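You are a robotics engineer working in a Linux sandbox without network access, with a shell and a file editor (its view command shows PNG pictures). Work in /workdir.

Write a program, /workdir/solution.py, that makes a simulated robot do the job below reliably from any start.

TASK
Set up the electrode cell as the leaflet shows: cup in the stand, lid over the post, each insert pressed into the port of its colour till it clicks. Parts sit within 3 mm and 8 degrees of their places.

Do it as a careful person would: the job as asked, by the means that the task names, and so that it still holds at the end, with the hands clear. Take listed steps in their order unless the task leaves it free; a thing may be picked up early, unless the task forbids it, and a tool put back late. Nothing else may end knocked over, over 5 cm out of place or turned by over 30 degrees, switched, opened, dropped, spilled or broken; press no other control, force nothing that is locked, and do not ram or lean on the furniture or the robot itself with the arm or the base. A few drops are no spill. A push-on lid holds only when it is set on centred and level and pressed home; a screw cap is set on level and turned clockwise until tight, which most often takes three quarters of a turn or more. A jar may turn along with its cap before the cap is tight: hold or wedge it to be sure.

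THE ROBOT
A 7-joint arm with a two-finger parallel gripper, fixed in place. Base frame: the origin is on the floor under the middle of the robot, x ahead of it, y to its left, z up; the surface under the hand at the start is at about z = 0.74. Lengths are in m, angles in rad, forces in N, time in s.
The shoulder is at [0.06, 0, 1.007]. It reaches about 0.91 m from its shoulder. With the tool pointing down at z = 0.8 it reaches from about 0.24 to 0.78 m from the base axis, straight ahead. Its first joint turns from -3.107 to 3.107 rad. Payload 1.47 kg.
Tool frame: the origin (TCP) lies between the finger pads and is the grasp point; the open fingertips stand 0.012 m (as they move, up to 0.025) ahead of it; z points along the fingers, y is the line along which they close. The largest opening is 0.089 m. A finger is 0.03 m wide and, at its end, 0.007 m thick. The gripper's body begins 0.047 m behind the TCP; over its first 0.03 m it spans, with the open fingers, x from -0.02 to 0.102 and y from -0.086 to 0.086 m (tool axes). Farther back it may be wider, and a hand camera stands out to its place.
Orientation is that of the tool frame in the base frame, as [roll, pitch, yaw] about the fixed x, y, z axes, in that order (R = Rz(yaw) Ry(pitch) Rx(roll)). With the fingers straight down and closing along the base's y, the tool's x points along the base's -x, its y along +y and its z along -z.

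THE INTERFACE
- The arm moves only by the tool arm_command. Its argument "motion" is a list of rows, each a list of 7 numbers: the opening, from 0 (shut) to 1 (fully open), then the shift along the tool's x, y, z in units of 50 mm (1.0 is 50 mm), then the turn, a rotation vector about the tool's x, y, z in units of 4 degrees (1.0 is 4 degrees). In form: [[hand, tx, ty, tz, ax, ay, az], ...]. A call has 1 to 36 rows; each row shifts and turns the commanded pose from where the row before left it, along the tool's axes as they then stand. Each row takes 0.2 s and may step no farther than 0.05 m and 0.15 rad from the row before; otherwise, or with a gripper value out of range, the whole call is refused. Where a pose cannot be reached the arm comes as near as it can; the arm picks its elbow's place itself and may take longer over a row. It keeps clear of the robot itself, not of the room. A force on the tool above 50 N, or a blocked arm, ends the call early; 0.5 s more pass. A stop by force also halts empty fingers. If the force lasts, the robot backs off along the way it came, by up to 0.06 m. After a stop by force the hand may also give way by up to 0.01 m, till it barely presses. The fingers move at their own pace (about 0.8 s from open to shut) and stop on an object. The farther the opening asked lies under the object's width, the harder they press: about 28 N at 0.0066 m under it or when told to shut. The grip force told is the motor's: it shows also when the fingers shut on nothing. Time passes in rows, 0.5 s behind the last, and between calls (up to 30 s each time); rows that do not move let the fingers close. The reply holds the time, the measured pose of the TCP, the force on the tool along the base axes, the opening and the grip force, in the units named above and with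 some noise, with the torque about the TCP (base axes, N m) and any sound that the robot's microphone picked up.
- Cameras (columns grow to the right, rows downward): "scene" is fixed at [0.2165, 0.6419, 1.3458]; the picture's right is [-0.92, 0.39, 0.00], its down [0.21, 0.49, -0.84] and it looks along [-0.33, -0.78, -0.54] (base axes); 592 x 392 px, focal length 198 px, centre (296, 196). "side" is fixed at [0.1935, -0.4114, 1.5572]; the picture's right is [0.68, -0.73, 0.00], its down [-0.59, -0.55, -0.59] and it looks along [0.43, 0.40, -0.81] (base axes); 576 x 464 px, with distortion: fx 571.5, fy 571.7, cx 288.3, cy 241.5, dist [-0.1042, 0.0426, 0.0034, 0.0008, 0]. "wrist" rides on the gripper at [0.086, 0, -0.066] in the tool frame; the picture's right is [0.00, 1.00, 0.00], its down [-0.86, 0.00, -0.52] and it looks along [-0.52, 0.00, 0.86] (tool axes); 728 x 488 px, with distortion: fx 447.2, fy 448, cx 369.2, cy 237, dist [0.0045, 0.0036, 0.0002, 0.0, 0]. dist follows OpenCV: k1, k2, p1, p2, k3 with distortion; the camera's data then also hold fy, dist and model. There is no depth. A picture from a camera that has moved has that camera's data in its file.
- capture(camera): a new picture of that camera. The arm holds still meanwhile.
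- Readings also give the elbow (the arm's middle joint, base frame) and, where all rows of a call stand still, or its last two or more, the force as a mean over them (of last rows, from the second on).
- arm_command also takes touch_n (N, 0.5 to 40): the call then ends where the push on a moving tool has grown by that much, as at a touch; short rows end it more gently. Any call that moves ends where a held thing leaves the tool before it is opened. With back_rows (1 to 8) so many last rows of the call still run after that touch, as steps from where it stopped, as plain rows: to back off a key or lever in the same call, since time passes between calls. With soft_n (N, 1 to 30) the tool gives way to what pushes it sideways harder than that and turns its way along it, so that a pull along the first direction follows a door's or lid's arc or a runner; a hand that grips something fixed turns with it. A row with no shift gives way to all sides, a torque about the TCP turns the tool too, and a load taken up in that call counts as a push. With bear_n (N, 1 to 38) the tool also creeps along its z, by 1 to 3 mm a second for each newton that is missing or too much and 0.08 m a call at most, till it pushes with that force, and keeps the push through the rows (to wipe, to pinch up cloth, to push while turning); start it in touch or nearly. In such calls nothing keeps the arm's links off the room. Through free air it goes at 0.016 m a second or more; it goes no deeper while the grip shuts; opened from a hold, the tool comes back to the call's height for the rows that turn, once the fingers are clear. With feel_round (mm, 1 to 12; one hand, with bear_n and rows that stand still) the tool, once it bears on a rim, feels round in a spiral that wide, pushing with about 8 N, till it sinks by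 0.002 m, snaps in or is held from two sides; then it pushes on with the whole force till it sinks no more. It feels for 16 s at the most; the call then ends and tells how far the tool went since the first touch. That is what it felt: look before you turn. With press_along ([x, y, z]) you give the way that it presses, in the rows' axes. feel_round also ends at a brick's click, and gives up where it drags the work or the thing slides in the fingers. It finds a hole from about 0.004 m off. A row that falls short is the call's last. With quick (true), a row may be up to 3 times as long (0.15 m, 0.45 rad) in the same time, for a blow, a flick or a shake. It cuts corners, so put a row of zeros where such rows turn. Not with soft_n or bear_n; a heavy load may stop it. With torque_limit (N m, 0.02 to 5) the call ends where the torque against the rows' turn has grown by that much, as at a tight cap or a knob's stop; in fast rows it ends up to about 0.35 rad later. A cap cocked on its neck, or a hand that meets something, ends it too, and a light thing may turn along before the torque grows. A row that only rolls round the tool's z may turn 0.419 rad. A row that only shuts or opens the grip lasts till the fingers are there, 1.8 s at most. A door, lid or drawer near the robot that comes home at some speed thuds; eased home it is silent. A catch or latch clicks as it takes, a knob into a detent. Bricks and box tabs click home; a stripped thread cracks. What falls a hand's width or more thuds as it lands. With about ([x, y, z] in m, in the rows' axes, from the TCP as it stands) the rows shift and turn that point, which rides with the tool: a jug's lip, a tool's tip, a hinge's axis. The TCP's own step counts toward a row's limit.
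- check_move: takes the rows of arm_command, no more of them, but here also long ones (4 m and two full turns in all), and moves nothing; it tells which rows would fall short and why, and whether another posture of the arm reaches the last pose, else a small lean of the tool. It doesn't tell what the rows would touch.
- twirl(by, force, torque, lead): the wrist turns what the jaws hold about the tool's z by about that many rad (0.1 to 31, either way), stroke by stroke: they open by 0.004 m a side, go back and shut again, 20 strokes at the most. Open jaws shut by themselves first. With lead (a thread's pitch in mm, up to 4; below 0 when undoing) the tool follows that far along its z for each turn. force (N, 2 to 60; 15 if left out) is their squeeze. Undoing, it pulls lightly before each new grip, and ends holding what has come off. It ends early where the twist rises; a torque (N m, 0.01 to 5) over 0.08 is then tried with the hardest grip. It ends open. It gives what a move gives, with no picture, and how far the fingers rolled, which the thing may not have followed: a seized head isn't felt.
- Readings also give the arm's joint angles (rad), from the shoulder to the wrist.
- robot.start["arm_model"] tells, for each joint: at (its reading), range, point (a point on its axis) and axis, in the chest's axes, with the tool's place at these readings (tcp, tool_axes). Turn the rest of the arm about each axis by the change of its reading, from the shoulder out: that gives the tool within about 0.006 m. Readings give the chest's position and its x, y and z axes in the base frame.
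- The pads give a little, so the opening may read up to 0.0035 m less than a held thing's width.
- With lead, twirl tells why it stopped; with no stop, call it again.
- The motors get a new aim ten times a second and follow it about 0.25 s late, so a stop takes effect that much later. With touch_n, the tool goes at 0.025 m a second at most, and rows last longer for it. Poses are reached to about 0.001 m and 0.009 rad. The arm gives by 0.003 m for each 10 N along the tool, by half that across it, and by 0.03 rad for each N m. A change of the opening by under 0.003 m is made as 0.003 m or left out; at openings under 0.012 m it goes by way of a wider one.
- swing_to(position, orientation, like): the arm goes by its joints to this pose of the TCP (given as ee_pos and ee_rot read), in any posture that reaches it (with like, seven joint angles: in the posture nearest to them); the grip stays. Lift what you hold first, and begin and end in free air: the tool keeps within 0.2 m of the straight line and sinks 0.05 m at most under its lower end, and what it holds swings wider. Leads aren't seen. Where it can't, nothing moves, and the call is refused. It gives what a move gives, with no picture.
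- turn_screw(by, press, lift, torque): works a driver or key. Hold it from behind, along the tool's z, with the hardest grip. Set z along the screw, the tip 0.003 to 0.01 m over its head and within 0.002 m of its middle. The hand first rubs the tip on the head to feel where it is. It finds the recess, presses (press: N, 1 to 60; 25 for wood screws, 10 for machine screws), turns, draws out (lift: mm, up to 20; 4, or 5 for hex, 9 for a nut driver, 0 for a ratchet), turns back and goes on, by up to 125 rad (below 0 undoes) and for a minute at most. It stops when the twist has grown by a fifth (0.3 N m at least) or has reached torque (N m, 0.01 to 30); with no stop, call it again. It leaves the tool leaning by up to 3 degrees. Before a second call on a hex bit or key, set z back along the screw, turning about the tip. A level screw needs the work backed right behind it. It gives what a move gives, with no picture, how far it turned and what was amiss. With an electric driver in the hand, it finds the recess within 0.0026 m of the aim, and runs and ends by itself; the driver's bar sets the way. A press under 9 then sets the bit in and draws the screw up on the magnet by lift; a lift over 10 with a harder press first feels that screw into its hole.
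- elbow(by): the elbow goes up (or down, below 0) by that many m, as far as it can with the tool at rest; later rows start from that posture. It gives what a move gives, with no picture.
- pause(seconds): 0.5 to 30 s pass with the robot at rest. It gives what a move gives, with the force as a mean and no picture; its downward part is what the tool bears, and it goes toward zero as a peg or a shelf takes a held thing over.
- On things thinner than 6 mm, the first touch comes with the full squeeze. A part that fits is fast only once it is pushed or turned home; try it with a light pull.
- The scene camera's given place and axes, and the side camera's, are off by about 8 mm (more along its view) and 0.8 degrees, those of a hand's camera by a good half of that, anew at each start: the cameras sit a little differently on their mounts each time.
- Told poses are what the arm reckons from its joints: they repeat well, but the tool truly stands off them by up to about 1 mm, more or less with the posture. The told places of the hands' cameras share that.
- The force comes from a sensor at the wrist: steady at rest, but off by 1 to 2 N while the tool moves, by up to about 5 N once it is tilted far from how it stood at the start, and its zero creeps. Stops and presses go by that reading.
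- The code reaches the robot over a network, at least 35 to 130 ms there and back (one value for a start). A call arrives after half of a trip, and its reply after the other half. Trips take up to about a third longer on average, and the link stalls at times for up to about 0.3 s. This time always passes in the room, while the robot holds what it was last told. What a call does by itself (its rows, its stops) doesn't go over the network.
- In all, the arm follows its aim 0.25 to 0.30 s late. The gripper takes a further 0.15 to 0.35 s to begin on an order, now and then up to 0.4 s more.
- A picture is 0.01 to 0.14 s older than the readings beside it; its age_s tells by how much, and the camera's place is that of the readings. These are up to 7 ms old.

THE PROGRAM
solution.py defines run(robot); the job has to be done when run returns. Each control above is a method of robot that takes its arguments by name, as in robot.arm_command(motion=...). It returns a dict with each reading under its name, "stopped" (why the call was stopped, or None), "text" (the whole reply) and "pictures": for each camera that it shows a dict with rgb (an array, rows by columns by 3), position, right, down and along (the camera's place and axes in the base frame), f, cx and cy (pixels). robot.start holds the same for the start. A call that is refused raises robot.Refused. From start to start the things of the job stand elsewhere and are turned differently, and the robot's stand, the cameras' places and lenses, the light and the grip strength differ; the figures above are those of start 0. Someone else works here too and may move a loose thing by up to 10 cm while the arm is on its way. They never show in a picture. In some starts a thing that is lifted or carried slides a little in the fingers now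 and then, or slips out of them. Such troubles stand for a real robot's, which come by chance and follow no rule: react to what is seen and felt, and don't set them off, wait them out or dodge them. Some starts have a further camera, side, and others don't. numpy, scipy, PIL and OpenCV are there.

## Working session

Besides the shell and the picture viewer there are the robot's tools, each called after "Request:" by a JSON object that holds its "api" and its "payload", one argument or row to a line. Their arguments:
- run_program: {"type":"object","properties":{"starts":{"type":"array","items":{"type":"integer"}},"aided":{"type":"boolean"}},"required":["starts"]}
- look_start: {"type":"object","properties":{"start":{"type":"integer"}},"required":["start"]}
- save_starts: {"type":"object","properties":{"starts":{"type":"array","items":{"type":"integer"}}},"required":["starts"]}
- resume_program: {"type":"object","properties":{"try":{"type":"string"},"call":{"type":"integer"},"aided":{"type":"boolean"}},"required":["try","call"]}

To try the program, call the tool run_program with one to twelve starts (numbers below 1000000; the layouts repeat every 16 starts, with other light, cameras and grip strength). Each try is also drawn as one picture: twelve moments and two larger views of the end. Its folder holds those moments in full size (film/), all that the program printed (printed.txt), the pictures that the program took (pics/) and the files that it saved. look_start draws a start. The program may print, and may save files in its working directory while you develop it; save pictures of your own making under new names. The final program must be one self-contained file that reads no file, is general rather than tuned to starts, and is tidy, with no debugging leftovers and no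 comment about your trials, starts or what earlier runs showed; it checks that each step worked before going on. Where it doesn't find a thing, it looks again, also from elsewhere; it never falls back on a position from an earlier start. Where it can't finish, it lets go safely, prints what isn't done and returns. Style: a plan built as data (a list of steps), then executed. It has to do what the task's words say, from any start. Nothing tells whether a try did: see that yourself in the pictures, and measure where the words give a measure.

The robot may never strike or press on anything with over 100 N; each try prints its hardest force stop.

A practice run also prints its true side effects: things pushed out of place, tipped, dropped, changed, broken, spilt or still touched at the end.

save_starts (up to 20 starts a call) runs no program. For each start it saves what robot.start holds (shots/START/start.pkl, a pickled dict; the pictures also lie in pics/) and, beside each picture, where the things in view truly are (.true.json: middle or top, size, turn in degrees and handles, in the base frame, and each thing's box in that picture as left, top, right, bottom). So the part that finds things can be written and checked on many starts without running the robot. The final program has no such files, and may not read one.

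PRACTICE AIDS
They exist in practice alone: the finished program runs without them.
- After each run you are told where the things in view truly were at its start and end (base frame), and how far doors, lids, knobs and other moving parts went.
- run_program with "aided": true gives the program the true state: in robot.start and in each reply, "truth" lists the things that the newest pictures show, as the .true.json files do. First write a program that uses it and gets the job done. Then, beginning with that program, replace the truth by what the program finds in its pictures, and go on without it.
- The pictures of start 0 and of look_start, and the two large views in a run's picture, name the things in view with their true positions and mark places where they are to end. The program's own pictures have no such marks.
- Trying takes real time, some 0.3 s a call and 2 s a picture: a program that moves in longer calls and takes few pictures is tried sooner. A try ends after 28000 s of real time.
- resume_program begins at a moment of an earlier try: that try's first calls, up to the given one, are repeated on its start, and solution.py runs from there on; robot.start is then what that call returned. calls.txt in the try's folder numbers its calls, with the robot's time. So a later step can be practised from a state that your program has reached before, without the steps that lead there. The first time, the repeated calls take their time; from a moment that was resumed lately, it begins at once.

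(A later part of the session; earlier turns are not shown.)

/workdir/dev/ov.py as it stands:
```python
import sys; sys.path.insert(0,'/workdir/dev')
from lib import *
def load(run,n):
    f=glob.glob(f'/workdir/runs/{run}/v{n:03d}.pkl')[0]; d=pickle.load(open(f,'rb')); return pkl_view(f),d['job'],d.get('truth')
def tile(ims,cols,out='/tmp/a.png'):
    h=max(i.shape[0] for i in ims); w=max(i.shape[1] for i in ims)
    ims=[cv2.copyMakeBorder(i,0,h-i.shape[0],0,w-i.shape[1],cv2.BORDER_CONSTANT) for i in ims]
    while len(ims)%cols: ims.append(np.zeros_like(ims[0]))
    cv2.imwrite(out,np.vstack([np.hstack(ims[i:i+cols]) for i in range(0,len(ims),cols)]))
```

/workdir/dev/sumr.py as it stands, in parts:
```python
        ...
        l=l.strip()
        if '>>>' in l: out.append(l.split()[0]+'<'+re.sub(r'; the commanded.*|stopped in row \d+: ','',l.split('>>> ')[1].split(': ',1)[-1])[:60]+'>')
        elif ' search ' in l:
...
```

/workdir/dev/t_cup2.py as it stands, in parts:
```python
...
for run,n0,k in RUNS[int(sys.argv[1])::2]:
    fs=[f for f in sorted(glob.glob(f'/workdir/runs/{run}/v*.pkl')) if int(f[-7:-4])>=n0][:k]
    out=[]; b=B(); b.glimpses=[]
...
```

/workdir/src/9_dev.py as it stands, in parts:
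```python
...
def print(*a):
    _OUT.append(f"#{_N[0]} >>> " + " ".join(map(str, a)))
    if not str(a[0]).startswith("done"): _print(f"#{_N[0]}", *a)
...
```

Request:
{"api": "run_program", "payload": {
  "starts": [112,113,115,118,119,121,124,127],
  "aided": true
}}

```text
start 112: the program ran to its end; ended at 604 s after 320 calls; force stops 0; side effects: cell gas is still touched; picture: runs/020_start112/film.png
truly, at the start (base frame, m): cell stand middle [0.562, -0.027, 0.797], turned 176.0 degrees; glass cell cup middle [0.573, 0.269, 0.783], turned 103.0 degrees; cell lid middle [0.598, 0.128, 0.757], turned -105.0 degrees; port stopper middle [0.583, -0.34, 0.816], turned -98.0 degrees; gas inlet tube middle [0.588, -0.304, 0.803], turned -98.0 degrees; counter electrode middle [0.593, -0.269, 0.812], turned -98.0 degrees; reference electrode middle [0.598, -0.233, 0.819], turned -98.0 degrees; working electrode middle [0.602, -0.197, 0.827], turned -98.0 degrees; electrode holder middle [0.593, -0.269, 0.778], turned -98.0 degrees
truly, at the end (base frame, m): cell stand middle [0.562, -0.027, 0.797], turned 176.0 degrees; glass cell cup middle [0.562, -0.022, 0.797], turned 162.0 degrees; cell lid middle [0.562, -0.033, 0.87], turned 179.0 degrees; port stopper middle [0.562, -0.006, 0.88], turned -99.0 degrees; gas inlet tube middle [0.548, -0.016, 0.867], turned -7.0 degrees; counter electrode middle [0.596, -0.274, 0.812], turned -111.0 degrees; reference electrode middle [0.607, -0.24, 0.819], turned 83.0 degrees; working electrode middle [0.619, -0.206, 0.827], turned -75.0 degrees; cell leaflet middle [0.808, 0.031, 0.873], turned -90.0 degrees; cell parts board middle [0.61, 0.219, 0.744], turned -79.0 degrees; electrode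 holder middle [0.596, -0.274, 0.778], turned -109.0 degrees
#77 lid over the post: the hand was stopped on its way: stopped in row 6: the held thing left the tool; the commanded pose is now the measured one
#111 lid over the post: the hand was stopped on its way: stopped in row 13: the held thing left the tool; the commanded pose is now the measured one
#126 lid over the post: the hand was stopped on its way: stopped in row 5: the held thing left the tool; the commanded pose is now the measured one
#208 yellow insert in its port: the hand was stopped on its way: practice drop
#245 yellow insert in its port: the hand was stopped on its way: stopped in row 14: the held thing left the tool; the commanded pose is now the measured one

start 113: the program ran to its end; ended at 366 s after 199 calls; force stops 0; side effects: none; picture: runs/020_start113/film.png
truly, at the start (base frame, m): cell stand middle [0.611, 0.097, 0.797], turned -114.0 degrees; glass cell cup middle [0.516, 0.414, 0.781], turned -31.0 degrees; cell lid middle [0.521, 0.249, 0.757], turned -29.0 degrees; port stopper middle [0.579, -0.233, 0.816], turned -96.0 degrees; gas inlet tube middle [0.583, -0.197, 0.803], turned -96.0 degrees; counter electrode middle [0.587, -0.162, 0.812], turned -96.0 degrees; reference electrode middle [0.591, -0.126, 0.819], turned -96.0 degrees; working electrode middle [0.595, -0.09, 0.827], turned -96.0 degrees; electrode holder middle [0.587, -0.162, 0.778], turned -96.0 degrees
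truly, at the end (base frame, m): cell stand middle [0.611, 0.097, 0.797], turned -114.0 degrees; glass cell cup middle [0.606, 0.098, 0.797], turned -46.0 degrees; cell lid middle [0.617, 0.093, 0.834], turned -112.0 degrees; port stopper middle [0.591, 0.104, 0.844], turned -94.0 degrees; gas inlet tube middle [0.548, 0.047, 0.747], turned -125.0 degrees; counter electrode middle [0.587, -0.161, 0.812], turned -96.0 degrees; reference electrode middle [0.591, -0.126, 0.819], turned -96.0 degrees; working electrode middle [0.595, -0.09, 0.827], turned -96.0 degrees; electrode holder middle [0.587, -0.161, 0.778], turned -96.0 degrees; cell parts board middle [0.544, 0.31, 0.744], turned -73.0 degrees; cell leaflet middle [0.816, 0.146, 0.873], turned -89.0 degrees
#144 yellow insert in its port: the hand was stopped on its way: practice drop
#154 yellow insert in its port: the hand met something on its way to the yellow
#163 yellow insert in its port: the hand met something on its way to the yellow
#169 yellow insert in its port: the hand met something on its way to the yellow
#177 yellow insert in its port: the hand met something on its way to the yellow
#183 yellow insert in its port: the hand met something on its way to the yellow
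#192 yellow insert in its port: the hand met something on its way to the yellow
#198 yellow insert in its port: the hand met something on its way to the yellow
#198 not done: yellow insert in its port; yellow insert clicked home

start 115: the program ran to its end; ended at 510 s after 280 calls; force stops 1, the hardest at 50 N; side effects: cell rack tipped; picture: runs/020_start115/film.png
truly, at the start (base frame, m): cell stand middle [0.707, -0.06, 0.797], turned 36.0 degrees; glass cell cup middle [0.707, 0.201, 0.783], turned -11.0 degrees; cell lid middle [0.6, 0.236, 0.755], turned 72.0 degrees; port stopper middle [0.645, -0.363, 0.816], turned -82.0 degrees; gas inlet tube middle [0.64, -0.328, 0.803], turned -82.0 degrees; counter electrode middle [0.635, -0.292, 0.812], turned -82.0 degrees; reference electrode middle [0.63, -0.256, 0.819], turned -82.0 degrees; working electrode middle [0.625, -0.221, 0.827], turned -82.0 degrees; cell parts board middle [0.659, 0.17, 0.744], turned -96.0 degrees
truly, at the end (base frame, m): cell stand middle [0.708, -0.059, 0.797], turned 37.0 degrees; glass cell cup middle [0.712, -0.063, 0.797], turned -55.0 degrees; cell lid middle [0.704, -0.053, 0.834], turned 37.0 degrees; port stopper middle [0.72, -0.076, 0.844], turned -80.0 degrees; gas inlet tube middle [0.472, -0.123, 0.765], turned -118.0 degrees; counter electrode middle [0.46, -0.082, 0.755], turned -127.0 degrees; reference electrode middle [0.422, 0.008, 0.747], turned -133.0 degrees; working electrode middle [0.509, -0.031, 0.762], turned -134.0 degrees; electrode holder middle [0.508, -0.12, 0.769], turned -128.0 degrees; cell parts board middle [0.659, 0.17, 0.744], turned -96.0 degrees
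#166 yellow insert in its port: the hand was stopped on its way: practice drop
#181 yellow insert in its port: something is in the hand's way
#199 yellow insert in its port: the hand was stopped on its way: stopped in row 1: the force on the tool passed its limit at 50 N (the readings are from after the stop); the commanded pose is now the measured one
#232 yellow insert in its port: the hand met something on its way to the yellow
#244 yellow insert in its port: the hand met something on its way to the yellow
#261 yellow insert in its port: the hand met something on its way to the yellow
#271 yellow insert in its port: the hand met something on its way to the yellow
#279 yellow insert in its port: the hand met something on its way to the yellow
#279 not done: yellow insert in its port; yellow insert clicked home

start 118: the program ran to its end; ended at 465 s after 264 calls; force stops 0; side effects: none; picture: runs/020_start118/film.png
truly, at the start (base frame, m): cell stand middle [0.616, 0.096, 0.797], turned -156.0 degrees; glass cell cup middle [0.621, 0.368, 0.783], turned 9.0 degrees; cell lid middle [0.61, 0.249, 0.757], turned -93.0 degrees; port stopper middle [0.651, -0.232, 0.816], turned -98.0 degrees; gas inlet tube middle [0.656, -0.196, 0.803], turned -98.0 degrees; counter electrode middle [0.661, -0.161, 0.812], turned -98.0 degrees; reference electrode middle [0.666, -0.125, 0.819], turned -98.0 degrees; working electrode middle [0.672, -0.09, 0.827], turned -98.0 degrees; electrode holder middle [0.661, -0.161, 0.778], turned -98.0 degrees
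truly, at the end (base frame, m): cell stand middle [0.616, 0.096, 0.797], turned -156.0 degrees; glass cell cup middle [0.613, 0.1, 0.797], turned -52.0 degrees; cell lid middle [0.618, 0.09, 0.834], turned -155.0 degrees; port stopper middle [0.607, 0.115, 0.844], turned -105.0 degrees; gas inlet tube middle [0.598, 0.099, 0.832], turned -118.0 degrees; counter electrode middle [0.625, 0.111, 0.841], turned 64.0 degrees; reference electrode middle [0.667, -0.125, 0.819], turned -99.0 degrees; working electrode middle [0.673, -0.09, 0.827], turned -99.0 degrees; cell leaflet middle [0.839, 0.207, 0.873], turned -95.0 degrees; cell parts board middle [0.612, 0.291, 0.744], turned -93.0 degrees; electrode holder middle [0.662, -0.161, 0.778], turned -99.0 degrees
#192 red insert in its port: the hand was stopped on its way: practice drop

start 119: the program ran to its end; ended at 298 s after 168 calls; force stops 0; side effects: none; picture: runs/020_start119/film.png
truly, at the start (base frame, m): cell stand middle [0.676, 0.168, 0.797], turned 76.0 degrees; glass cell cup middle [0.653, 0.424, 0.783], turned 60.0 degrees; cell lid middle [0.555, 0.398, 0.757], turned -17.0 degrees; port stopper middle [0.627, -0.152, 0.816], turned -80.0 degrees; gas inlet tube middle [0.621, -0.117, 0.803], turned -80.0 degrees; counter electrode middle [0.615, -0.081, 0.812], turned -80.0 degrees; reference electrode middle [0.609, -0.046, 0.819], turned -80.0 degrees; working electrode middle [0.602, -0.01, 0.827], turned -80.0 degrees; electrode holder middle [0.615, -0.081, 0.778], turned -80.0 degrees; cell parts board middle [0.601, 0.385, 0.744], turned -96.0 degrees
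truly, at the end (base frame, m): cell stand middle [0.676, 0.168, 0.797], turned 76.0 degrees; glass cell cup middle [0.68, 0.166, 0.797], turned 45.0 degrees; cell lid middle [0.668, 0.169, 0.834], turned 74.0 degrees; port stopper middle [0.695, 0.161, 0.844], turned -80.0 degrees; gas inlet tube middle [0.642, -0.094, 0.755], turned -160.0 degrees; counter electrode middle [0.615, -0.081, 0.812], turned -80.0 degrees; reference electrode middle [0.608, -0.046, 0.819], turned -80.0 degrees; working electrode middle [0.602, -0.01, 0.827], turned -80.0 degrees; electrode holder middle [0.615, -0.081, 0.778], turned -80.0 degrees; blue scrub top middle [0.847, -0.232, 0.788], its own corners (two of the hem, then the upper outer ends) [[0.753, -0.241, 0.747], [0.857, -0.213, 0.746], [0.766, -0.362, 0.756], [0.778, -0.173, 0.745]], the middle of its top edge [0.957, -0.265, 0.749], 12% lying open; laundry basket middle [0.855, -0.255, 0.785], turned -90.0 degrees; cell leaflet middle [0.875, 0.162, 0.873], turned -92.0 degrees
#141 yellow insert in its port: the hand was stopped on its way: practice drop
#148 yellow insert in its port: something is in the hand's way
#151 yellow insert in its port: something is in the hand's way
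#155 yellow insert in its port: something is in the hand's way
#158 yellow insert in its port: something is in the hand's way
#161 yellow insert in its port: something is in the hand's way
#164 yellow insert in its port: something is in the hand's way
#167 yellow insert in its port: something is in the hand's way
#167 not done: yellow insert in its port; yellow insert clicked home

start 121: the program ran to its end; ended at 469 s after 250 calls; force stops 0; side effects: none; picture: runs/020_start121/film.png
truly, at the start (base frame, m): cell stand middle [0.604, 0.017, 0.797], turned -91.0 degrees; glass cell cup middle [0.663, 0.363, 0.783], turned 66.0 degrees; cell lid middle [0.651, 0.196, 0.758], turned -44.0 degrees; port stopper middle [0.647, -0.28, 0.816], turned -102.0 degrees; gas inlet tube middle [0.654, -0.245, 0.803], turned -102.0 degrees; counter electrode middle [0.662, -0.209, 0.812], turned -102.0 degrees; reference electrode middle [0.669, -0.174, 0.819], turned -102.0 degrees; working electrode middle [0.677, -0.139, 0.826], turned -102.0 degrees; electrode holder middle [0.662, -0.209, 0.778], turned -102.0 degrees
truly, at the end (base frame, m): cell stand middle [0.604, 0.017, 0.797], turned -91.0 degrees; glass cell cup middle [0.599, 0.017, 0.797], turned 65.0 degrees; cell lid middle [0.611, 0.016, 0.834], turned -91.0 degrees; port stopper middle [0.583, 0.017, 0.844], turned -103.0 degrees; gas inlet tube middle [0.594, 0.002, 0.832], turned 86.0 degrees; counter electrode middle [0.662, -0.209, 0.812], turned -102.0 degrees; reference electrode middle [0.669, -0.174, 0.819], turned -102.0 degrees; working electrode middle [0.676, -0.139, 0.827], turned -102.0 degrees; electrode holder middle [0.661, -0.209, 0.778], turned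 -102.0 degrees; cell leaflet middle [0.898, 0.034, 0.873], turned -86.0 degrees; cell parts board middle [0.631, 0.293, 0.744], turned -95.0 degrees
#147 yellow insert in its port: the hand was stopped on its way: practice drop
#179 yellow insert in its port: the fingers did not close on the yellow

start 124: the program ran to its end; ended at 654 s after 367 calls; force stops 0; side effects: none; picture: runs/020_start124/film.png
truly, at the start (base frame, m): cell stand middle [0.739, 0.089, 0.797], turned -82.0 degrees; glass cell cup middle [0.718, 0.329, 0.783], turned 86.0 degrees; cell lid middle [0.724, 0.227, 0.757], turned -125.0 degrees; port stopper middle [0.704, -0.178, 0.816], turned -82.0 degrees; gas inlet tube middle [0.699, -0.142, 0.803], turned -82.0 degrees; counter electrode middle [0.693, -0.106, 0.812], turned -82.0 degrees; reference electrode middle [0.688, -0.071, 0.819], turned -82.0 degrees; working electrode middle [0.683, -0.035, 0.827], turned -82.0 degrees
truly, at the end (base frame, m): cell stand middle [0.739, 0.089, 0.797], turned -82.0 degrees; glass cell cup middle [0.733, 0.088, 0.797], turned 93.0 degrees; cell lid middle [0.746, 0.089, 0.834], turned -82.0 degrees; port stopper middle [0.709, -0.11, 0.832], turned -95.0 degrees; gas inlet tube middle [0.698, -0.142, 0.803], turned -82.0 degrees; counter electrode middle [0.693, -0.106, 0.812], turned -82.0 degrees; reference electrode middle [0.688, -0.071, 0.819], turned -82.0 degrees; working electrode middle [0.683, -0.035, 0.827], turned -82.0 degrees; electrode holder middle [0.693, -0.106, 0.778], turned -82.0 degrees; blue scrub top middle [0.947, -0.282, 0.788], its own corners (two of the hem, then the upper outer ends) [[0.853, -0.291, 0.747], [0.957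, -0.263, 0.746], [0.866, -0.412, 0.756], [0.878, -0.223, 0.745]], the middle of its top edge [1.057, -0.315, 0.749], 12% lying open; cell leaflet middle [0.972, 0.114, 0.873], turned -88.0 degrees; laundry basket middle [0.955, -0.305, 0.785], turned -90.0 degrees
#44 cup in the stand: the hand was stopped on its way: stopped in row 7: the held thing left the tool; the commanded pose is now the measured one
#85 lid over the post: the hand was stopped on its way: stopped in row 5: the held thing left the tool; the commanded pose is now the measured one
#130 black insert in its port: the hand was stopped on its way: practice drop
#164 black insert in its port: the black is seen in ever other places
#201 black insert in its port: the black is seen in ever other places
#234 black insert in its port: the black is seen in ever other places
#267 black insert in its port: the black is seen in ever other places
#300 black insert in its port: the black is seen in ever other places
#333 black insert in its port: the black is seen in ever other places
#366 black insert in its port: the black is seen in ever other places
#366 not done: black insert in its port; black insert clicked home

start 127: the program ran to its end; ended at 447 s after 255 calls; force stops 0; side effects: none; picture: runs/020_start127/film.png
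truly, at the start (base frame, m): cell stand middle [0.651, 0.041, 0.797], turned -2.0 degrees; glass cell cup middle [0.659, 0.327, 0.783], turned 14.0 degrees; cell lid middle [0.654, 0.231, 0.757], turned 165.0 degrees; port stopper middle [0.66, -0.281, 0.816], turned -84.0 degrees; gas inlet tube middle [0.656, -0.245, 0.803], turned -84.0 degrees; counter electrode middle [0.652, -0.209, 0.812], turned -84.0 degrees; reference electrode middle [0.649, -0.173, 0.819], turned -84.0 degrees; working electrode middle [0.645, -0.137, 0.827], turned -84.0 degrees; electrode holder middle [0.652, -0.209, 0.778], turned -84.0 degrees
truly, at the end (base frame, m): cell stand middle [0.651, 0.041, 0.797], turned -2.0 degrees; glass cell cup middle [0.65, 0.035, 0.797], turned 44.0 degrees; cell lid middle [0.651, 0.048, 0.834], turned -3.0 degrees; port stopper middle [0.649, 0.02, 0.844], turned -86.0 degrees; gas inlet tube middle [0.664, 0.03, 0.832], turned 36.0 degrees; counter electrode middle [0.767, -0.166, 0.747], turned -169.0 degrees; reference electrode middle [0.648, -0.173, 0.819], turned -84.0 degrees; working electrode middle [0.644, -0.137, 0.827], turned -84.0 degrees; electrode holder middle [0.652, -0.209, 0.778], turned -84.0 degrees; blue scrub top middle [0.897, -0.333, 0.788], its own corners (two of the hem, then the upper outer ends) [[0.803, -0.341, 0.747], [0.908, -0.313, 0.746], [0.816, -0.462, 0.756], [0.828, -0.273, 0.745]], the middle of its top edge [1.007, -0.365, 0.749], 12% lying open; laundry basket middle [0.905, -0.355, 0.785], turned -90.0 degrees; cell leaflet middle [0.892, 0.071, 0.873], turned -95.0 degrees; ball mill cord middle [1.083, -0.42, 0.984]
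#85 lid over the post: the hand was stopped on its way: stopped in row 6: the held thing left the tool; the commanded pose is now the measured one
#223 red insert in its port: the hand was stopped on its way: practice drop
#230 red insert in its port: something is in the hand's way
#234 red insert in its port: something is in the hand's way
#238 red insert in its port: something is in the hand's way
#242 red insert in its port: something is in the hand's way
#246 red insert in its port: something is in the hand's way
#251 red insert in its port: something is in the hand's way
#255 red insert in its port: something is in the hand's way
#255 not done: red insert in its port; red insert clicked home
```

```bash
cd /workdir; cat > dev/after.py <<'E'
from ov import *
# after.py cols scale run:n ... : first views at or after call n
cols,sc=int(sys.argv[1]),float(sys.argv[2]); ims=[]
for a in sys.argv[3:]:
    run,ns=a.split(':'); have=sorted(int(f[-7:-4]) for f in glob.glob(f'/workdir/runs/{run}/v*.pkl'))
    if '+' in ns: n0,k=map(int,ns.split('+')); ns=[n for n in have if n>=n0][:k]
    else: ns=[min(have,key=lambda h:abs(h-int(n))) for n in ns.split(',')]
    for n in ns:
        v,job,truth=load(run,n); im=cv2.resize(np.clip(v.image[:,:,::-1],0,255).astype(np.uint8),None,fx=sc,fy=sc,interpolation=cv2.INTER_AREA)
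        cv2.putText(im,f"{run[-3:]}/{n}",(3,14),0,.5,(0,0,255),1); ims.append(im)
tile(ims,cols)
E
cd dev; python3 after.py 4 0.5 020_start113:144+4 020_start115:166+4 020_start119:141+4 020_start124:130+4 020_start127:223+4 020_start112:208+4
```

```text
(no output)
```

View /tmp/a.png

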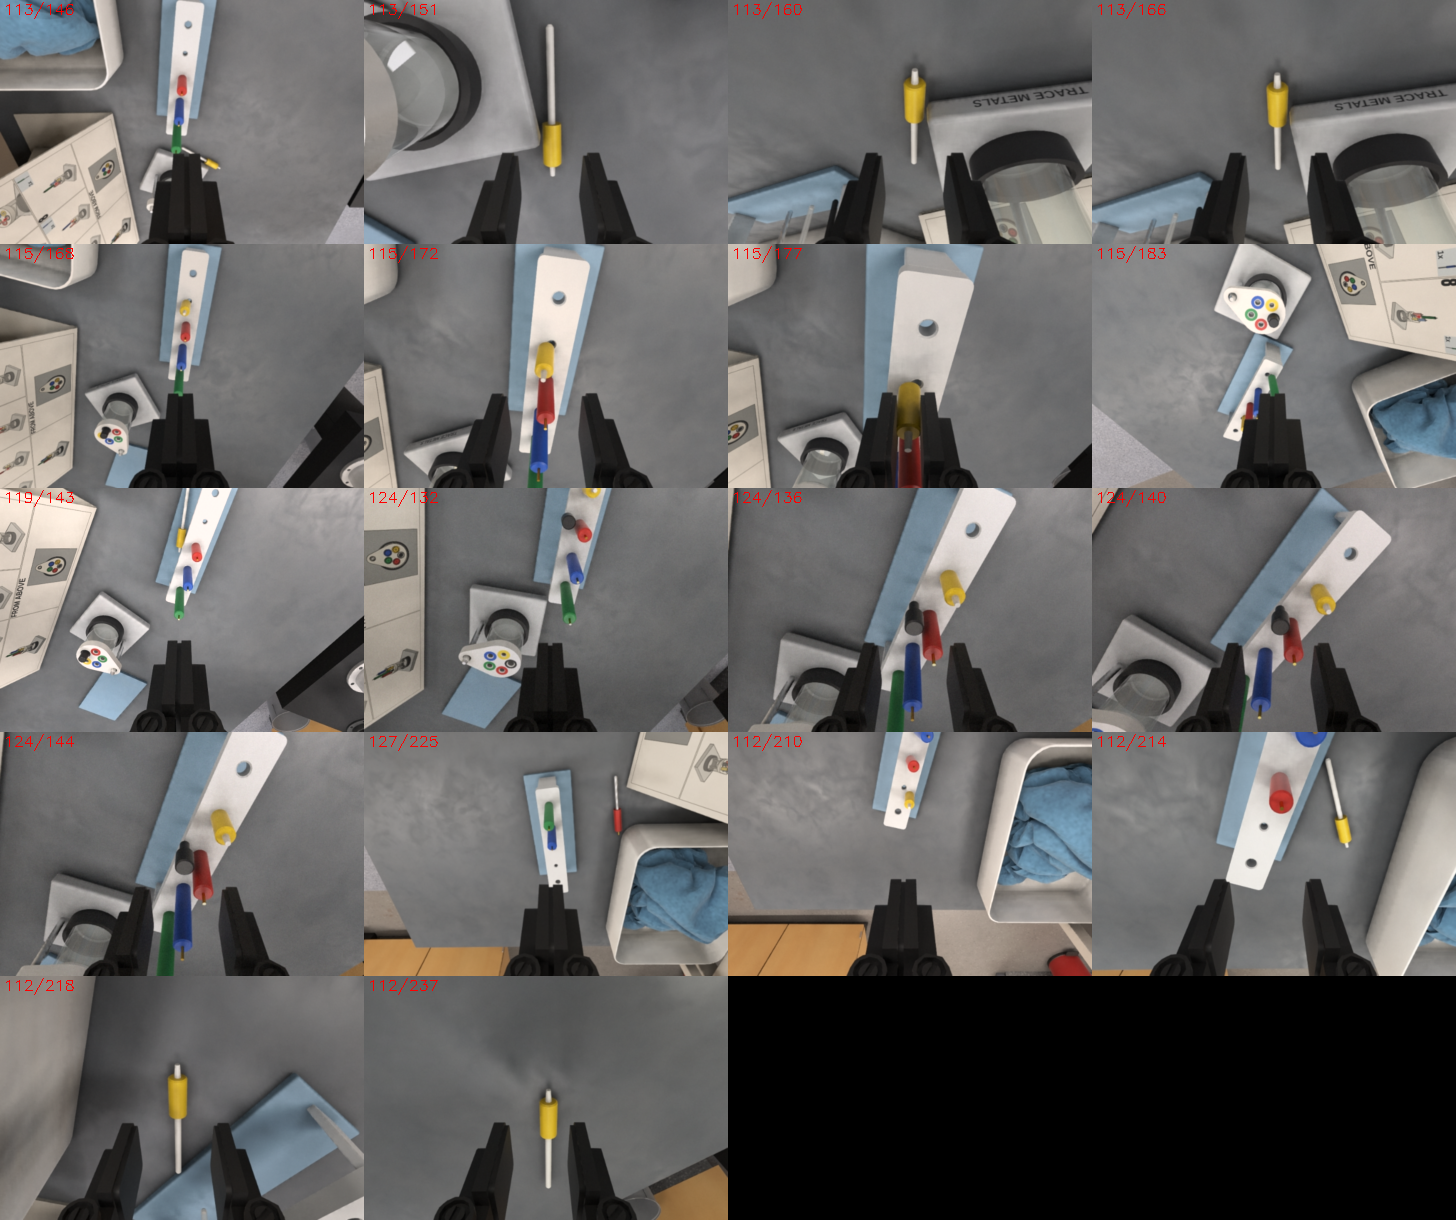

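```bash
cd /workdir; lg(){ awk -F'[#. ]+' -v a=$2 -v b=$3 '{n=$2+0} n>=a && n<=b' runs/$1/notes.txt | sed -e 's/the commanded.*//' -e 's/arm_c //' | cut -c1-${4:-200}; }; lg 020_start115 162 200; cd dev; python3 - <<'E'
from ov import *
for n in (168,172,177,183):
    v,job,truth=load('020_start115',n)
    print(n,[(t['name'][:4],t['centre'],t.get('tilt')) for t in truth if 'gas' in t['name'] or 'holder' in t['name']])
E
```

```text
  .162 t256.6 3  p[0.6395, -0.3266, 0.8588] F[0.11, 0.05, 0.06] w0.0129 g28.1 j7 0.634 
  .163 t259.2 10  p[0.6398, -0.3271, 0.9378] F[0.03, 0.22, -0.07] w0.0129 g27.9 j7 0.658 
#164 hold yellow moved (0.025 -0.11 0.37) (-0.16 0.48 -0.000) [0.2 0.1 43.5] h180.0 z[0.007 -0.003] s0.90/63
#165 DROP yellow [0.6355, -0.3251, 1.0218]
  .166 t262.8 6  p[0.6355, -0.3251, 1.0218] F[-0.01, 0.18, -0.18] w0.0 g22.3 j7 0.682 
#166 >>> yellow insert in its port: the hand was stopped on its way: practice drop
  .167 t264.4 4  p[0.6357, -0.3247, 1.0618] F[-0.21, 0.51, 0.31] w0.0 g22.9 j7 0.724 
#168 search yellow [637.0 -322.1 815.4] h-0.0 z[0.000 0.000] s0.81/74
  .169 t266.1 3  p[0.6356, -0.3247, 1.0619] F[0.11, 0.05, -0.15] w0.0366 g0.1 j7 0.726 
  .170 t274.2 33 ['touch_n=8'] p[0.638, -0.3219, 0.9099] F[0.05, -0.02, -0.19] w0.0366 g0.1 j7 0.656 
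  .171 t275.4 3  p[0.6365, -0.3216, 0.9093] F[0.02, -0.1, 0.01] w0.0366 g0.0 j7 0.654 
#172 track yellow [637.1 -322.0 815.8] h0.0 z[0.007 0.003] s0.64/75 [637.1 -322.2 815.9] h0.0 z[0.008 0.004] s0.71/75
#172 search yellow [636.5 -322.8 814.5] h-0.0 z[0.000 0.000] s0.97/74
#172 approach ['yellow'] (0.003 -1.15 -1.86) 0.175 [636.5 -322.8 857.4] h105.0 z[0.000 0.000] (0.06 0.80 1.13) 0.766
  .173 t278.7 3  p[0.6362, -0.3231, 0.9071] F[0.0, 0.0, -0.2] w0.0366 g0.0 j7 0.653 
  .174 t282.3 15 ['touch_n=4'] p[0.6362, -0.3227, 0.8582] F[0.14, -0.06, -0.14] w0.0366 g0.1 j7 0.639 
  .175 t284.1 3  p[0.6363, -0.3227, 0.8583] F[0.53, -0.18, -0.02] w0.0133 g27.9 j7 0.639 
  .176 t286.7 10  p[0.6364, -0.323, 0.9372] F[0.09, 0.03, -2.61] w0.0129 g27.9 j7 0.663 
#177 slid? [636.1 -323.3 893.5] h-75.0 z[0.000 0.002] s0.34/62 [636.0 -322.6 892.5] h-75.0 z[-0.000 0.002] s0.35/63
#177 slid? [636.1 -323.3 893.5] h-75.0 z[0.000 0.002] s0.34/62 [636.6 -325.2 895.5] h-75.0 z[-0.030 0.105] s0.44/62
#177 hold yellow moved (0.07 -0.36 0.11) (-0.07 -0.022 0.000) [0.3 0.4 43.7] h-180.0 z[-0.003 -0.001] s0.34/62
  .178 t289.6 6  p[0.633, -0.3205, 1.0227] F[0.24, 0.13, -2.46] w0.0129 g27.9 j7 0.686 
  .179 t294.4 21  p[0.7186, -0.0607, 1.0215] F[0.46, 0.25, -3.06] w0.0129 g28.0 j7 -1.197 
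  .180 t295.7 15 ['touch_n=8'] p[0.7189, -0.0609, 1.0117] F[0.7, 0.0, -0.3] w0.0 g23.2 j7 -1.196 {'heard': 'thud, thud', 'stopped in row 4': 'the force on the tool changed by as much as was asked; 
  .181 t296.9 3  p[0.7192, -0.0609, 1.0224] F[0.03, 0.11, -0.24] w0.0 g22.5 j7 -1.197 
#181 >>> yellow insert in its port: something is in the hand's way
  .182 t298.4 4  p[0.7187, -0.0605, 1.0624] F[-0.12, -0.04, 0.09] w0.0 g22.5 j7 -1.199 
#183 search yellow None
  .184 t301.6 12  p[0.6789, -0.0542, 1.0679] F[0.46, 0.36, -1.43] w0.0 g22.7 j7 -0.017 
  .185 t302.8 3  p[0.679, -0.0542, 1.0667] F[0.33, 0.32, -1.57] w0.0 g22.8 j7 -0.017 
  .186 t305.2 3  p[0.6788, -0.0543, 1.0668] F[0.49, 0.38, -1.56] w0.0888 g0.1 j7 -0.007 
#187 search yellow [576.9 -239.1 815.5] h-0.0 z[0.000 0.000] s0.90/30
  .188 t307.6 3  p[0.6788, -0.0543, 1.0668] F[0.47, 0.4, -1.53] w0.0363 g0.0 j7 -0.007 
  .189 t311.3 9  p[0.5761, -0.2392, 0.9384] F[-0.06, -0.11, -0.47] w0.0363 g0.1 j7 -0.49 
  .190 t313.5 8 ['touch_n=8'] p[0.577, -0.2389, 0.911] F[0.13, -0.04, 0.01] w0.0363 g0.1 j7 -0.496 
#191 track yellow [576.7 -238.4 815.5] h-0.0 z[-0.000 0.000] s0.03/75 [577.0 -235.9 815.5] h-0.0 z[0.000 -0.000] s0.13/76
#191 search yellow [580.9 -234.1 814.9] h-0.0 z[0.000 0.000] s0.84/76
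#191 approach ['yellow'] (3.91 4.78 -0.19) 0.257 [580.9 -234.1 860.8] h-180.0 z[0.000 0.000] (0.14 -0.42 0.93) 0.914
  .192 t317.2 3  p[0.5811, -0.2345, 0.9114] F[0.14, 0.01, -0.03] w0.0363 g0.0 j7 -0.483 
#193 track yellow [580.4 -234.3 814.6] h-0.0 z[0.001 -0.010] s0.86/74 [580.4 -234.3 814.6] h-0.0 z[0.001 -0.011] s0.87/75
#193 approach ['yellow'] (-0.54 -0.86 -0.89) 0.701 [580.5 -234.8 860.5] h180.0 z[-0.001 0.011] (0.14 -0.43 0.94) 0.917
  .194 t320.9 3  p[0.58, -0.235, 0.9101] F[-0.1, -0.07, 0.02] w0.0363 g0.1 j7 -0.496 
  .195 t324.5 15 ['touch_n=4'] p[0.5801, -0.2343, 0.8613] F[0.07, -0.19, -0.15] w0.0363 g0.0 j7 -0.506 
  .196 t327.1 3  p[0.58, -0.2343, 0.8617] F[-0.02, -0.19, -0.02] w0.0129 g28.0 j7 -0.504 
  .197 t330.4 10  p[0.5805, -0.235, 0.9407] F[0.02, -0.09, -2.6] w0.0129 g27.8 j7 -0.49 
#198 slid? [581.1 -234.2 893.6] h0.1 z[-0.002 -0.013] s0.09/66 [580.4 -234.3 896.1] h0.1 z[0.003 -0.013] s0.51/65
#198 slid? [581.1 -234.2 893.6] h0.1 z[-0.002 -0.013] s0.09/66 [580.5 -234.3 896.6] h0.1 z[0.050 -0.019] s0.77/65
#198 hold yellow moved (-0.63 0.17 3.02) (0.37 3.04 -0.009) [0.1 -0.2 44.1] h-180.0 z[0.047 0.006] s0.77/65
  .199 t332.3 6  p[0.5809, -0.236, 0.9438] F[-0.3, 0.3, 0.2] w0.0 g22.8 j7 -0.492 {'heard': 'thud, thud', 'stopped in row 1': 'the force on the tool passed its limit at 50 N (the readings are from '}
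#199 >>> yellow insert in its port: the hand was stopped on its way: stopped in row 1: the force on the tool passed its limit at 50 N (the readings are from after the stop); 
  .200 t333.8 4  p[0.5806, -0.2348, 0.9808] F[0.0, -0.11, 0.06] w0.0 g23.0 j7 -0.485 
168 [('gas ', [0.637, -0.324, 0.804], 3), ('elec', [0.629, -0.293, 0.778], 0)]
172 [('gas ', [0.637, -0.324, 0.804], 3), ('elec', [0.629, -0.293, 0.778], 0)]
177 [('gas ', [0.637, -0.326, 0.883], 6), ('elec', [0.631, -0.297, 0.855], 4)]
183 [('gas ', [0.581, -0.234, 0.804], 2), ('elec', [0.604, -0.212, 0.778], 0)]
```

```bash
cd /workdir; lg(){ awk -F'[#. ]+' -v a=$2 -v b=$3 '{n=$2+0} n>=a && n<=b' runs/$1/notes.txt | sed -e 's/the commanded.*//' -e 's/arm_c //' | cut -c1-${4:-200}; }; lg 020_start112 284 330 170
```

```text
  .284 t541.3 21 ['touch_n=8'] p[0.5377, -0.0307, 0.9506] F[0.4, 0.2, 0.95] w0.0128 g27.9 j7 -1.431 
#285 slid? [548.0 -15.5 917.3] h57.1 z[0.000 0.005] s0.77/35 [548.4 -14.8 916.0] h57.1 z[0.006 0.014] s0.83/35
#285 hold yellow moved (0.08 -0.07 -0.07) (-0.12 -0.07 0.000) [-33.3 0.3 18.5] h-180.0 z[1.000 0.000] s0.77/35
#285 track lid [561.7 -21.3 845.3] h177.3 z[0.001 0.003] s0.00/0 [561.7 -21.3 845.3] h177.3 z[0.001 0.003] s0.00/0
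#285 track stand [563.1 -21.7 762.8] h176.2 z[-0.000 -0.000] s0.00/0 [563.1 -21.7 762.8] h176.2 z[-0.000 -0.000] s0.00/0
#285 search stand None
  .286 t543.7 6  p[0.5375, -0.0308, 1.0439] F[0.79, 0.52, 0.89] w0.0128 g27.7 j7 -1.264 
  .287 t547.2 14  p[0.5193, -0.0121, 1.0683] F[-0.15, 0.08, 0.22] w0.0128 g28.0 j7 0.269 
  .288 t548.4 3  p[0.5183, -0.0122, 1.0683] F[0.08, 0.21, 0.08] w0.0128 g27.8 j7 0.269 
#289 track lid [561.2 -22.2 845.7] h177.2 z[-0.003 0.013] s1.00/315 [561.2 -22.2 845.7] h177.2 z[-0.002 0.013] s1.00/315
#289 approach ['lid'] (18.08 -19.41 -117.34) 85.178 [536.4 -31.6 879.0] h-122.8 z[0.541 0.841] (0.17 0.18 0.24) 0.571
  .290 t552.0 14  p[0.5366, -0.0313, 1.0433] F[0.28, 0.62, 0.8] w0.0128 g27.7 j7 -1.302 
  .291 t556.7 21 ['touch_n=8'] p[0.5358, -0.0317, 0.9506] F[0.38, 0.32, 0.93] w0.0128 g28.6 j7 -1.475 
#292 slid? [546.2 -16.9 917.2] h57.2 z[-0.004 0.017] s0.83/35 [546.5 -16.2 915.9] h57.2 z[0.002 0.026] s0.86/35
#292 hold yellow moved (-0.049 -0.06 0.028) (-0.06 0.039 0.000) [-33.2 0.3 18.4] h180.0 z[1.000 -0.001] s0.83/35
#292 track lid [561.2 -22.2 845.7] h177.2 z[-0.003 0.013] s0.00/0 [561.2 -22.2 845.7] h177.2 z[-0.003 0.013] s0.00/0
#292 track stand [563.1 -21.7 762.8] h176.2 z[-0.000 -0.000] s0.00/0 [563.1 -21.7 762.8] h176.2 z[-0.000 -0.000] s0.00/0
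#292 search stand None
#292 approach ['lid'] (0.58 0.12 0.32) 0.247 [536.4 -31.6 878.9] h-122.8 z[0.541 0.841] (0.17 0.18 0.24) 0.582
  .293 t558.6 3  p[0.5358, -0.0318, 0.9504] F[0.48, 0.45, 1.04] w0.0128 g27.7 j7 -1.475 
  .294 t564.3 31 ['touch_n=3.5'] p[0.5364, -0.0329, 0.8801] F[0.6, 0.5, 2.3] w0.0128 g27.9 j7 -1.644 {'stopped in row 26': 'the force on the tool changed by as much as wa
#294 lower (0.024 -1.32 1.18) True
  .295 t565.5 3  p[0.5364, -0.0328, 0.88] F[0.56, 0.5, 3.87] w0.0128 g28.4 j7 -1.646 
  .296 t566.7 3  p[0.5364, -0.0328, 0.8799] F[0.56, 0.33, 5.91] w0.0128 g28.1 j7 -1.648 
  .297 t567.9 3  p[0.5364, -0.0327, 0.8798] F[0.51, 0.19, 7.69] w0.0128 g28.1 j7 -1.649 
  .298 t569.1 3  p[0.5364, -0.0326, 0.8797] F[0.47, -0.04, 9.57] w0.0128 g28.0 j7 -1.651 
#298 lower (0.024 -1.02 0.78) (-0.010 -0.49 8.53)
  .299 t570.3 3  p[0.5365, -0.0327, 0.8799] F[0.63, 0.19, 4.39] w0.0128 g28.0 j7 -1.646 
  .300 t571.9 3  p[0.5355, -0.0329, 0.8791] F[0.63, 0.33, 1.89] w0.0215 g0.2 j7 -1.648 
  .301 t574.1 8  p[0.5356, -0.0328, 0.9295] F[0.77, 0.51, 0.95] w0.0215 g0.0 j7 -1.557 
#301 >>> done: yellow insert in its port
  .302 t575.6 3  p[0.5356, -0.0328, 0.9295] F[0.82, 0.36, 0.87] w0.0067 g0.0 j7 -1.559 
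  .303 t577.1 4  p[0.5355, -0.0332, 0.9959] F[0.25, 0.28, 0.98] w0.0067 g0.0 j7 -1.436 
  .304 t580.7 15  p[0.5468, -0.0163, 0.9716] F[0.48, 0.1, 0.59] w0.0067 g0.1 j7 -0.752 
  .305 t583.3 10 ['touch_n=8'] p[0.5466, -0.0162, 0.9353] F[0.28, -0.04, 0.51] w0.0067 g0.1 j7 -0.714 
#306 track lid [561.4 -21.9 844.9] h177.7 z[0.003 -0.001] s0.98/268 [561.4 -21.9 844.9] h177.7 z[0.003 -0.001] s0.98/268
#306 approach ['lid'] (0.46 -0.38 -0.69) 0.876 [547.1 -16.6 899.6] h-122.3 z[-0.003 0.001] (0.21 -1.04 0.93) 0.057
  .307 t584.9 3  p[0.5468, -0.0166, 0.9344] F[0.56, 0.03, 0.63] w0.0067 g0.1 j7 -0.724 
  .308 t588.2 16 ['touch_n=3.5'] p[0.5473, -0.0162, 0.9003] F[0.3, 0.2, 1.0] w0.0067 g0.0 j7 -0.679 {'stopped in row 14': 'the force on the tool changed by as much as was
#308 press yellow (0.24 0.38 0.69) True
  .309 t590.0 3  p[0.5474, -0.0161, 0.9001] F[0.19, 0.42, 3.01] w0.0041 g19.4 j7 -0.679 
  .310 t591.2 3  p[0.5471, -0.0161, 0.9] F[0.66, 0.4, 4.83] w0.0041 g19.8 j7 -0.679 
  .311 t592.4 3  p[0.5477, -0.016, 0.9] F[-0.29, 0.0, 7.21] w0.0041 g19.5 j7 -0.677 
  .312 t593.5 3  p[0.5478, -0.0159, 0.8999] F[-0.5, -0.03, 9.03] w0.0041 g19.9 j7 -0.677 
  .313 t594.7 3  p[0.5475, -0.0158, 0.8999] F[0.07, 0.14, 10.25] w0.0041 g19.7 j7 -0.677 
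  .314 t595.9 3  p[0.5476, -0.0162, 0.8998] F[-0.15, 0.83, 12.04] w0.0041 g19.5 j7 -0.679 
  .315 t597.1 3  p[0.5478, -0.016, 0.8998] F[-0.67, 0.03, 14.22] w0.0041 g19.5 j7 -0.675 
  .316 t598.3 3  p[0.548, -0.016, 0.9] F[-0.62, 0.11, 14.23] w0.0041 g19.5 j7 -0.675 
  .317 t599.5 3  p[0.5478, -0.0158, 0.8999] F[-0.29, -0.05, 15.85] w0.0041 g19.9 j7 -0.675 
  .318 t600.7 3  p[0.548, -0.0161, 0.8999] F[-0.77, 0.71, 17.76] w0.0041 g19.7 j7 -0.677 
  .319 t601.9 3  p[0.5473, -0.0157, 0.8988] F[-0.39, 0.15, 17.62] w0.0041 g19.8 j7 -0.675 {'heard': 'snap'}
#319 press yellow (0.24 0.88 -0.81) (-0.95 0.12 16.99) 1
  .320 t603.9 7  p[0.5478, -0.0159, 0.9349] F[0.4, 0.24, -0.33] w0.0041 g19.6 j7 -0.71 
#320 >>> done: yellow insert clicked home
```

```bash
cd /workdir; cat > dev/s_.py <<'E'
import glob,pickle,numpy as np,collections,re
W=collections.Counter(); L=[]; rows=[]
for r in sorted(glob.glob('/workdir/runs/0[012]*/log.pkl')):
    if int(r.split('/')[-2][:3])<9: continue
    log=[x for x in pickle.load(open(r,'rb')) if x[0]=='arm_command']
    for i,(n,kw,rep) in enumerate(log):
        h=kw['motion'][0][0]
        if abs(h-0.006/0.0888)<1e-3 and kw.get('touch_n')==3.5 and i+1<len(log):
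            W[(round(rep['grip_width'],4),round(log[i+1][2]['grip_width'],4),log[i+1][2]['finger_force']>5)]+=1
        if h==0 and i>1 and log[i-1][1]['motion'][0][0]>0 and 0.011<rep['grip_width']<0.015 and i+1<len(log):
            f=lambda x:x[2].get('mean force',x[2]['force'])[2]
            L.append((round(f(log[i+1])-f(log[i-1]),2),r.split('/')[-2]))
print(sorted(W.items()))
L.sort(); print(len(L),L[:12],L[-5:])
E
python3 dev/s_.py
```

```text
[((0.0035, 0.004, False), 1), ((0.0039, 0.0039, False), 1), ((0.0039, 0.0045, False), 1), ((0.004, 0.004, False), 2), ((0.0041, 0.0041, False), 1), ((0.0043, 0.0043, False), 1), ((0.0044, 0.004, False), 1), ((0.0044, 0.0044, False), 3), ((0.0045, 0.0045, False), 1), ((0.0046, 0.0038, False), 1), ((0.0047, 0.0036, False), 1), ((0.0047, 0.004, False), 1), ((0.0047, 0.0043, False), 1), ((0.0047, 0.0044, False), 1), ((0.0047, 0.0047, False), 2), ((0.0047, 0.0053, False), 1), ((0.0048, 0.0033, False), 1), ((0.0048, 0.0036, False), 1), ((0.0048, 0.0044, False), 6), ((0.0048, 0.0045, False), 1), ((0.0048, 0.0048, False), 11), ((0.0048, 0.0051, False), 2), ((0.0048, 0.0052, False), 3), ((0.0048, 0.0053, False), 1), ((0.0048, 0.0055, False), 1), ((0.0049, 0.0041, False), 1), ((0.0049, 0.0046, False), 1), ((0.0049, 0.0049, False), 4), ((0.005, 0.0043, False), 4), ((0.005, 0.005, False), 1), ((0.0051, 0.0041, False), 1), ((0.0051, 0.0043, False), 1), ((0.0051, 0.0044, False), 4), ((0.0051, 0.0045, False), 5), ((0.0051, 0.0047, False), 3), ((0.0051, 0.0048, False), 4), ((0.0051, 0.0049, False), 2), ((0.0051, 0.0051, False), 11), ((0.0051, 0.0057, False), 1), ((0.0052, 0.0043, False), 1), ((0.0052, 0.0044, False), 3), ((0.0052, 0.0047, False), 8), ((0.0052, 0.0048, False), 8), ((0.0052, 0.0052, False), 19), ((0.0052, 0.0056, False), 2),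 ((0.0053, 0.0043, False), 1), ((0.0053, 0.0044, False), 4), ((0.0053, 0.0045, False), 4), ((0.0053, 0.0047, False), 2), ((0.0053, 0.0048, False), 7), ((0.0053, 0.0049, False), 4), ((0.0053, 0.005, False), 3), ((0.0053, 0.0053, False), 15), ((0.0053, 0.0056, False), 1), ((0.0054, 0.0051, False), 2), ((0.0055, 0.0047, False), 2), ((0.0055, 0.0053, False), 4), ((0.0055, 0.0055, False), 3), ((0.0056, 0.0048, False), 1), ((0.0056, 0.005, False), 1), ((0.0056, 0.0052, False), 12), ((0.0056, 0.0053, False), 6), ((0.0056, 0.0056, False), 3), ((0.0057, 0.0051, False), 5), ((0.0057, 0.0052, False), 2), ((0.0057, 0.0053, False), 2), ((0.0057, 0.0057, False), 1), ((0.0058, 0.005, False), 1), ((0.0058, 0.0051, False), 1), ((0.0067, 0.0041, True), 1)]
254 [(-2.47, '020_start115'), (-2.45, '020_start115'), (-0.64, '020_start118'), (-0.57, '010_start107'), (-0.5, '010_start107'), (-0.48, '010_start106'), (-0.48, '011_start36'), (-0.48, '018_start201'), (-0.46, '014_start64'), (-0.45, '010_start109'), (-0.45, '011_start34'), (-0.44, '010_start107')] [(0.24, '010_start108'), (0.24, '020_start127'), (0.25, '010_start110'), (0.31, '020_start127'), (0.41, '018_start201')]
```

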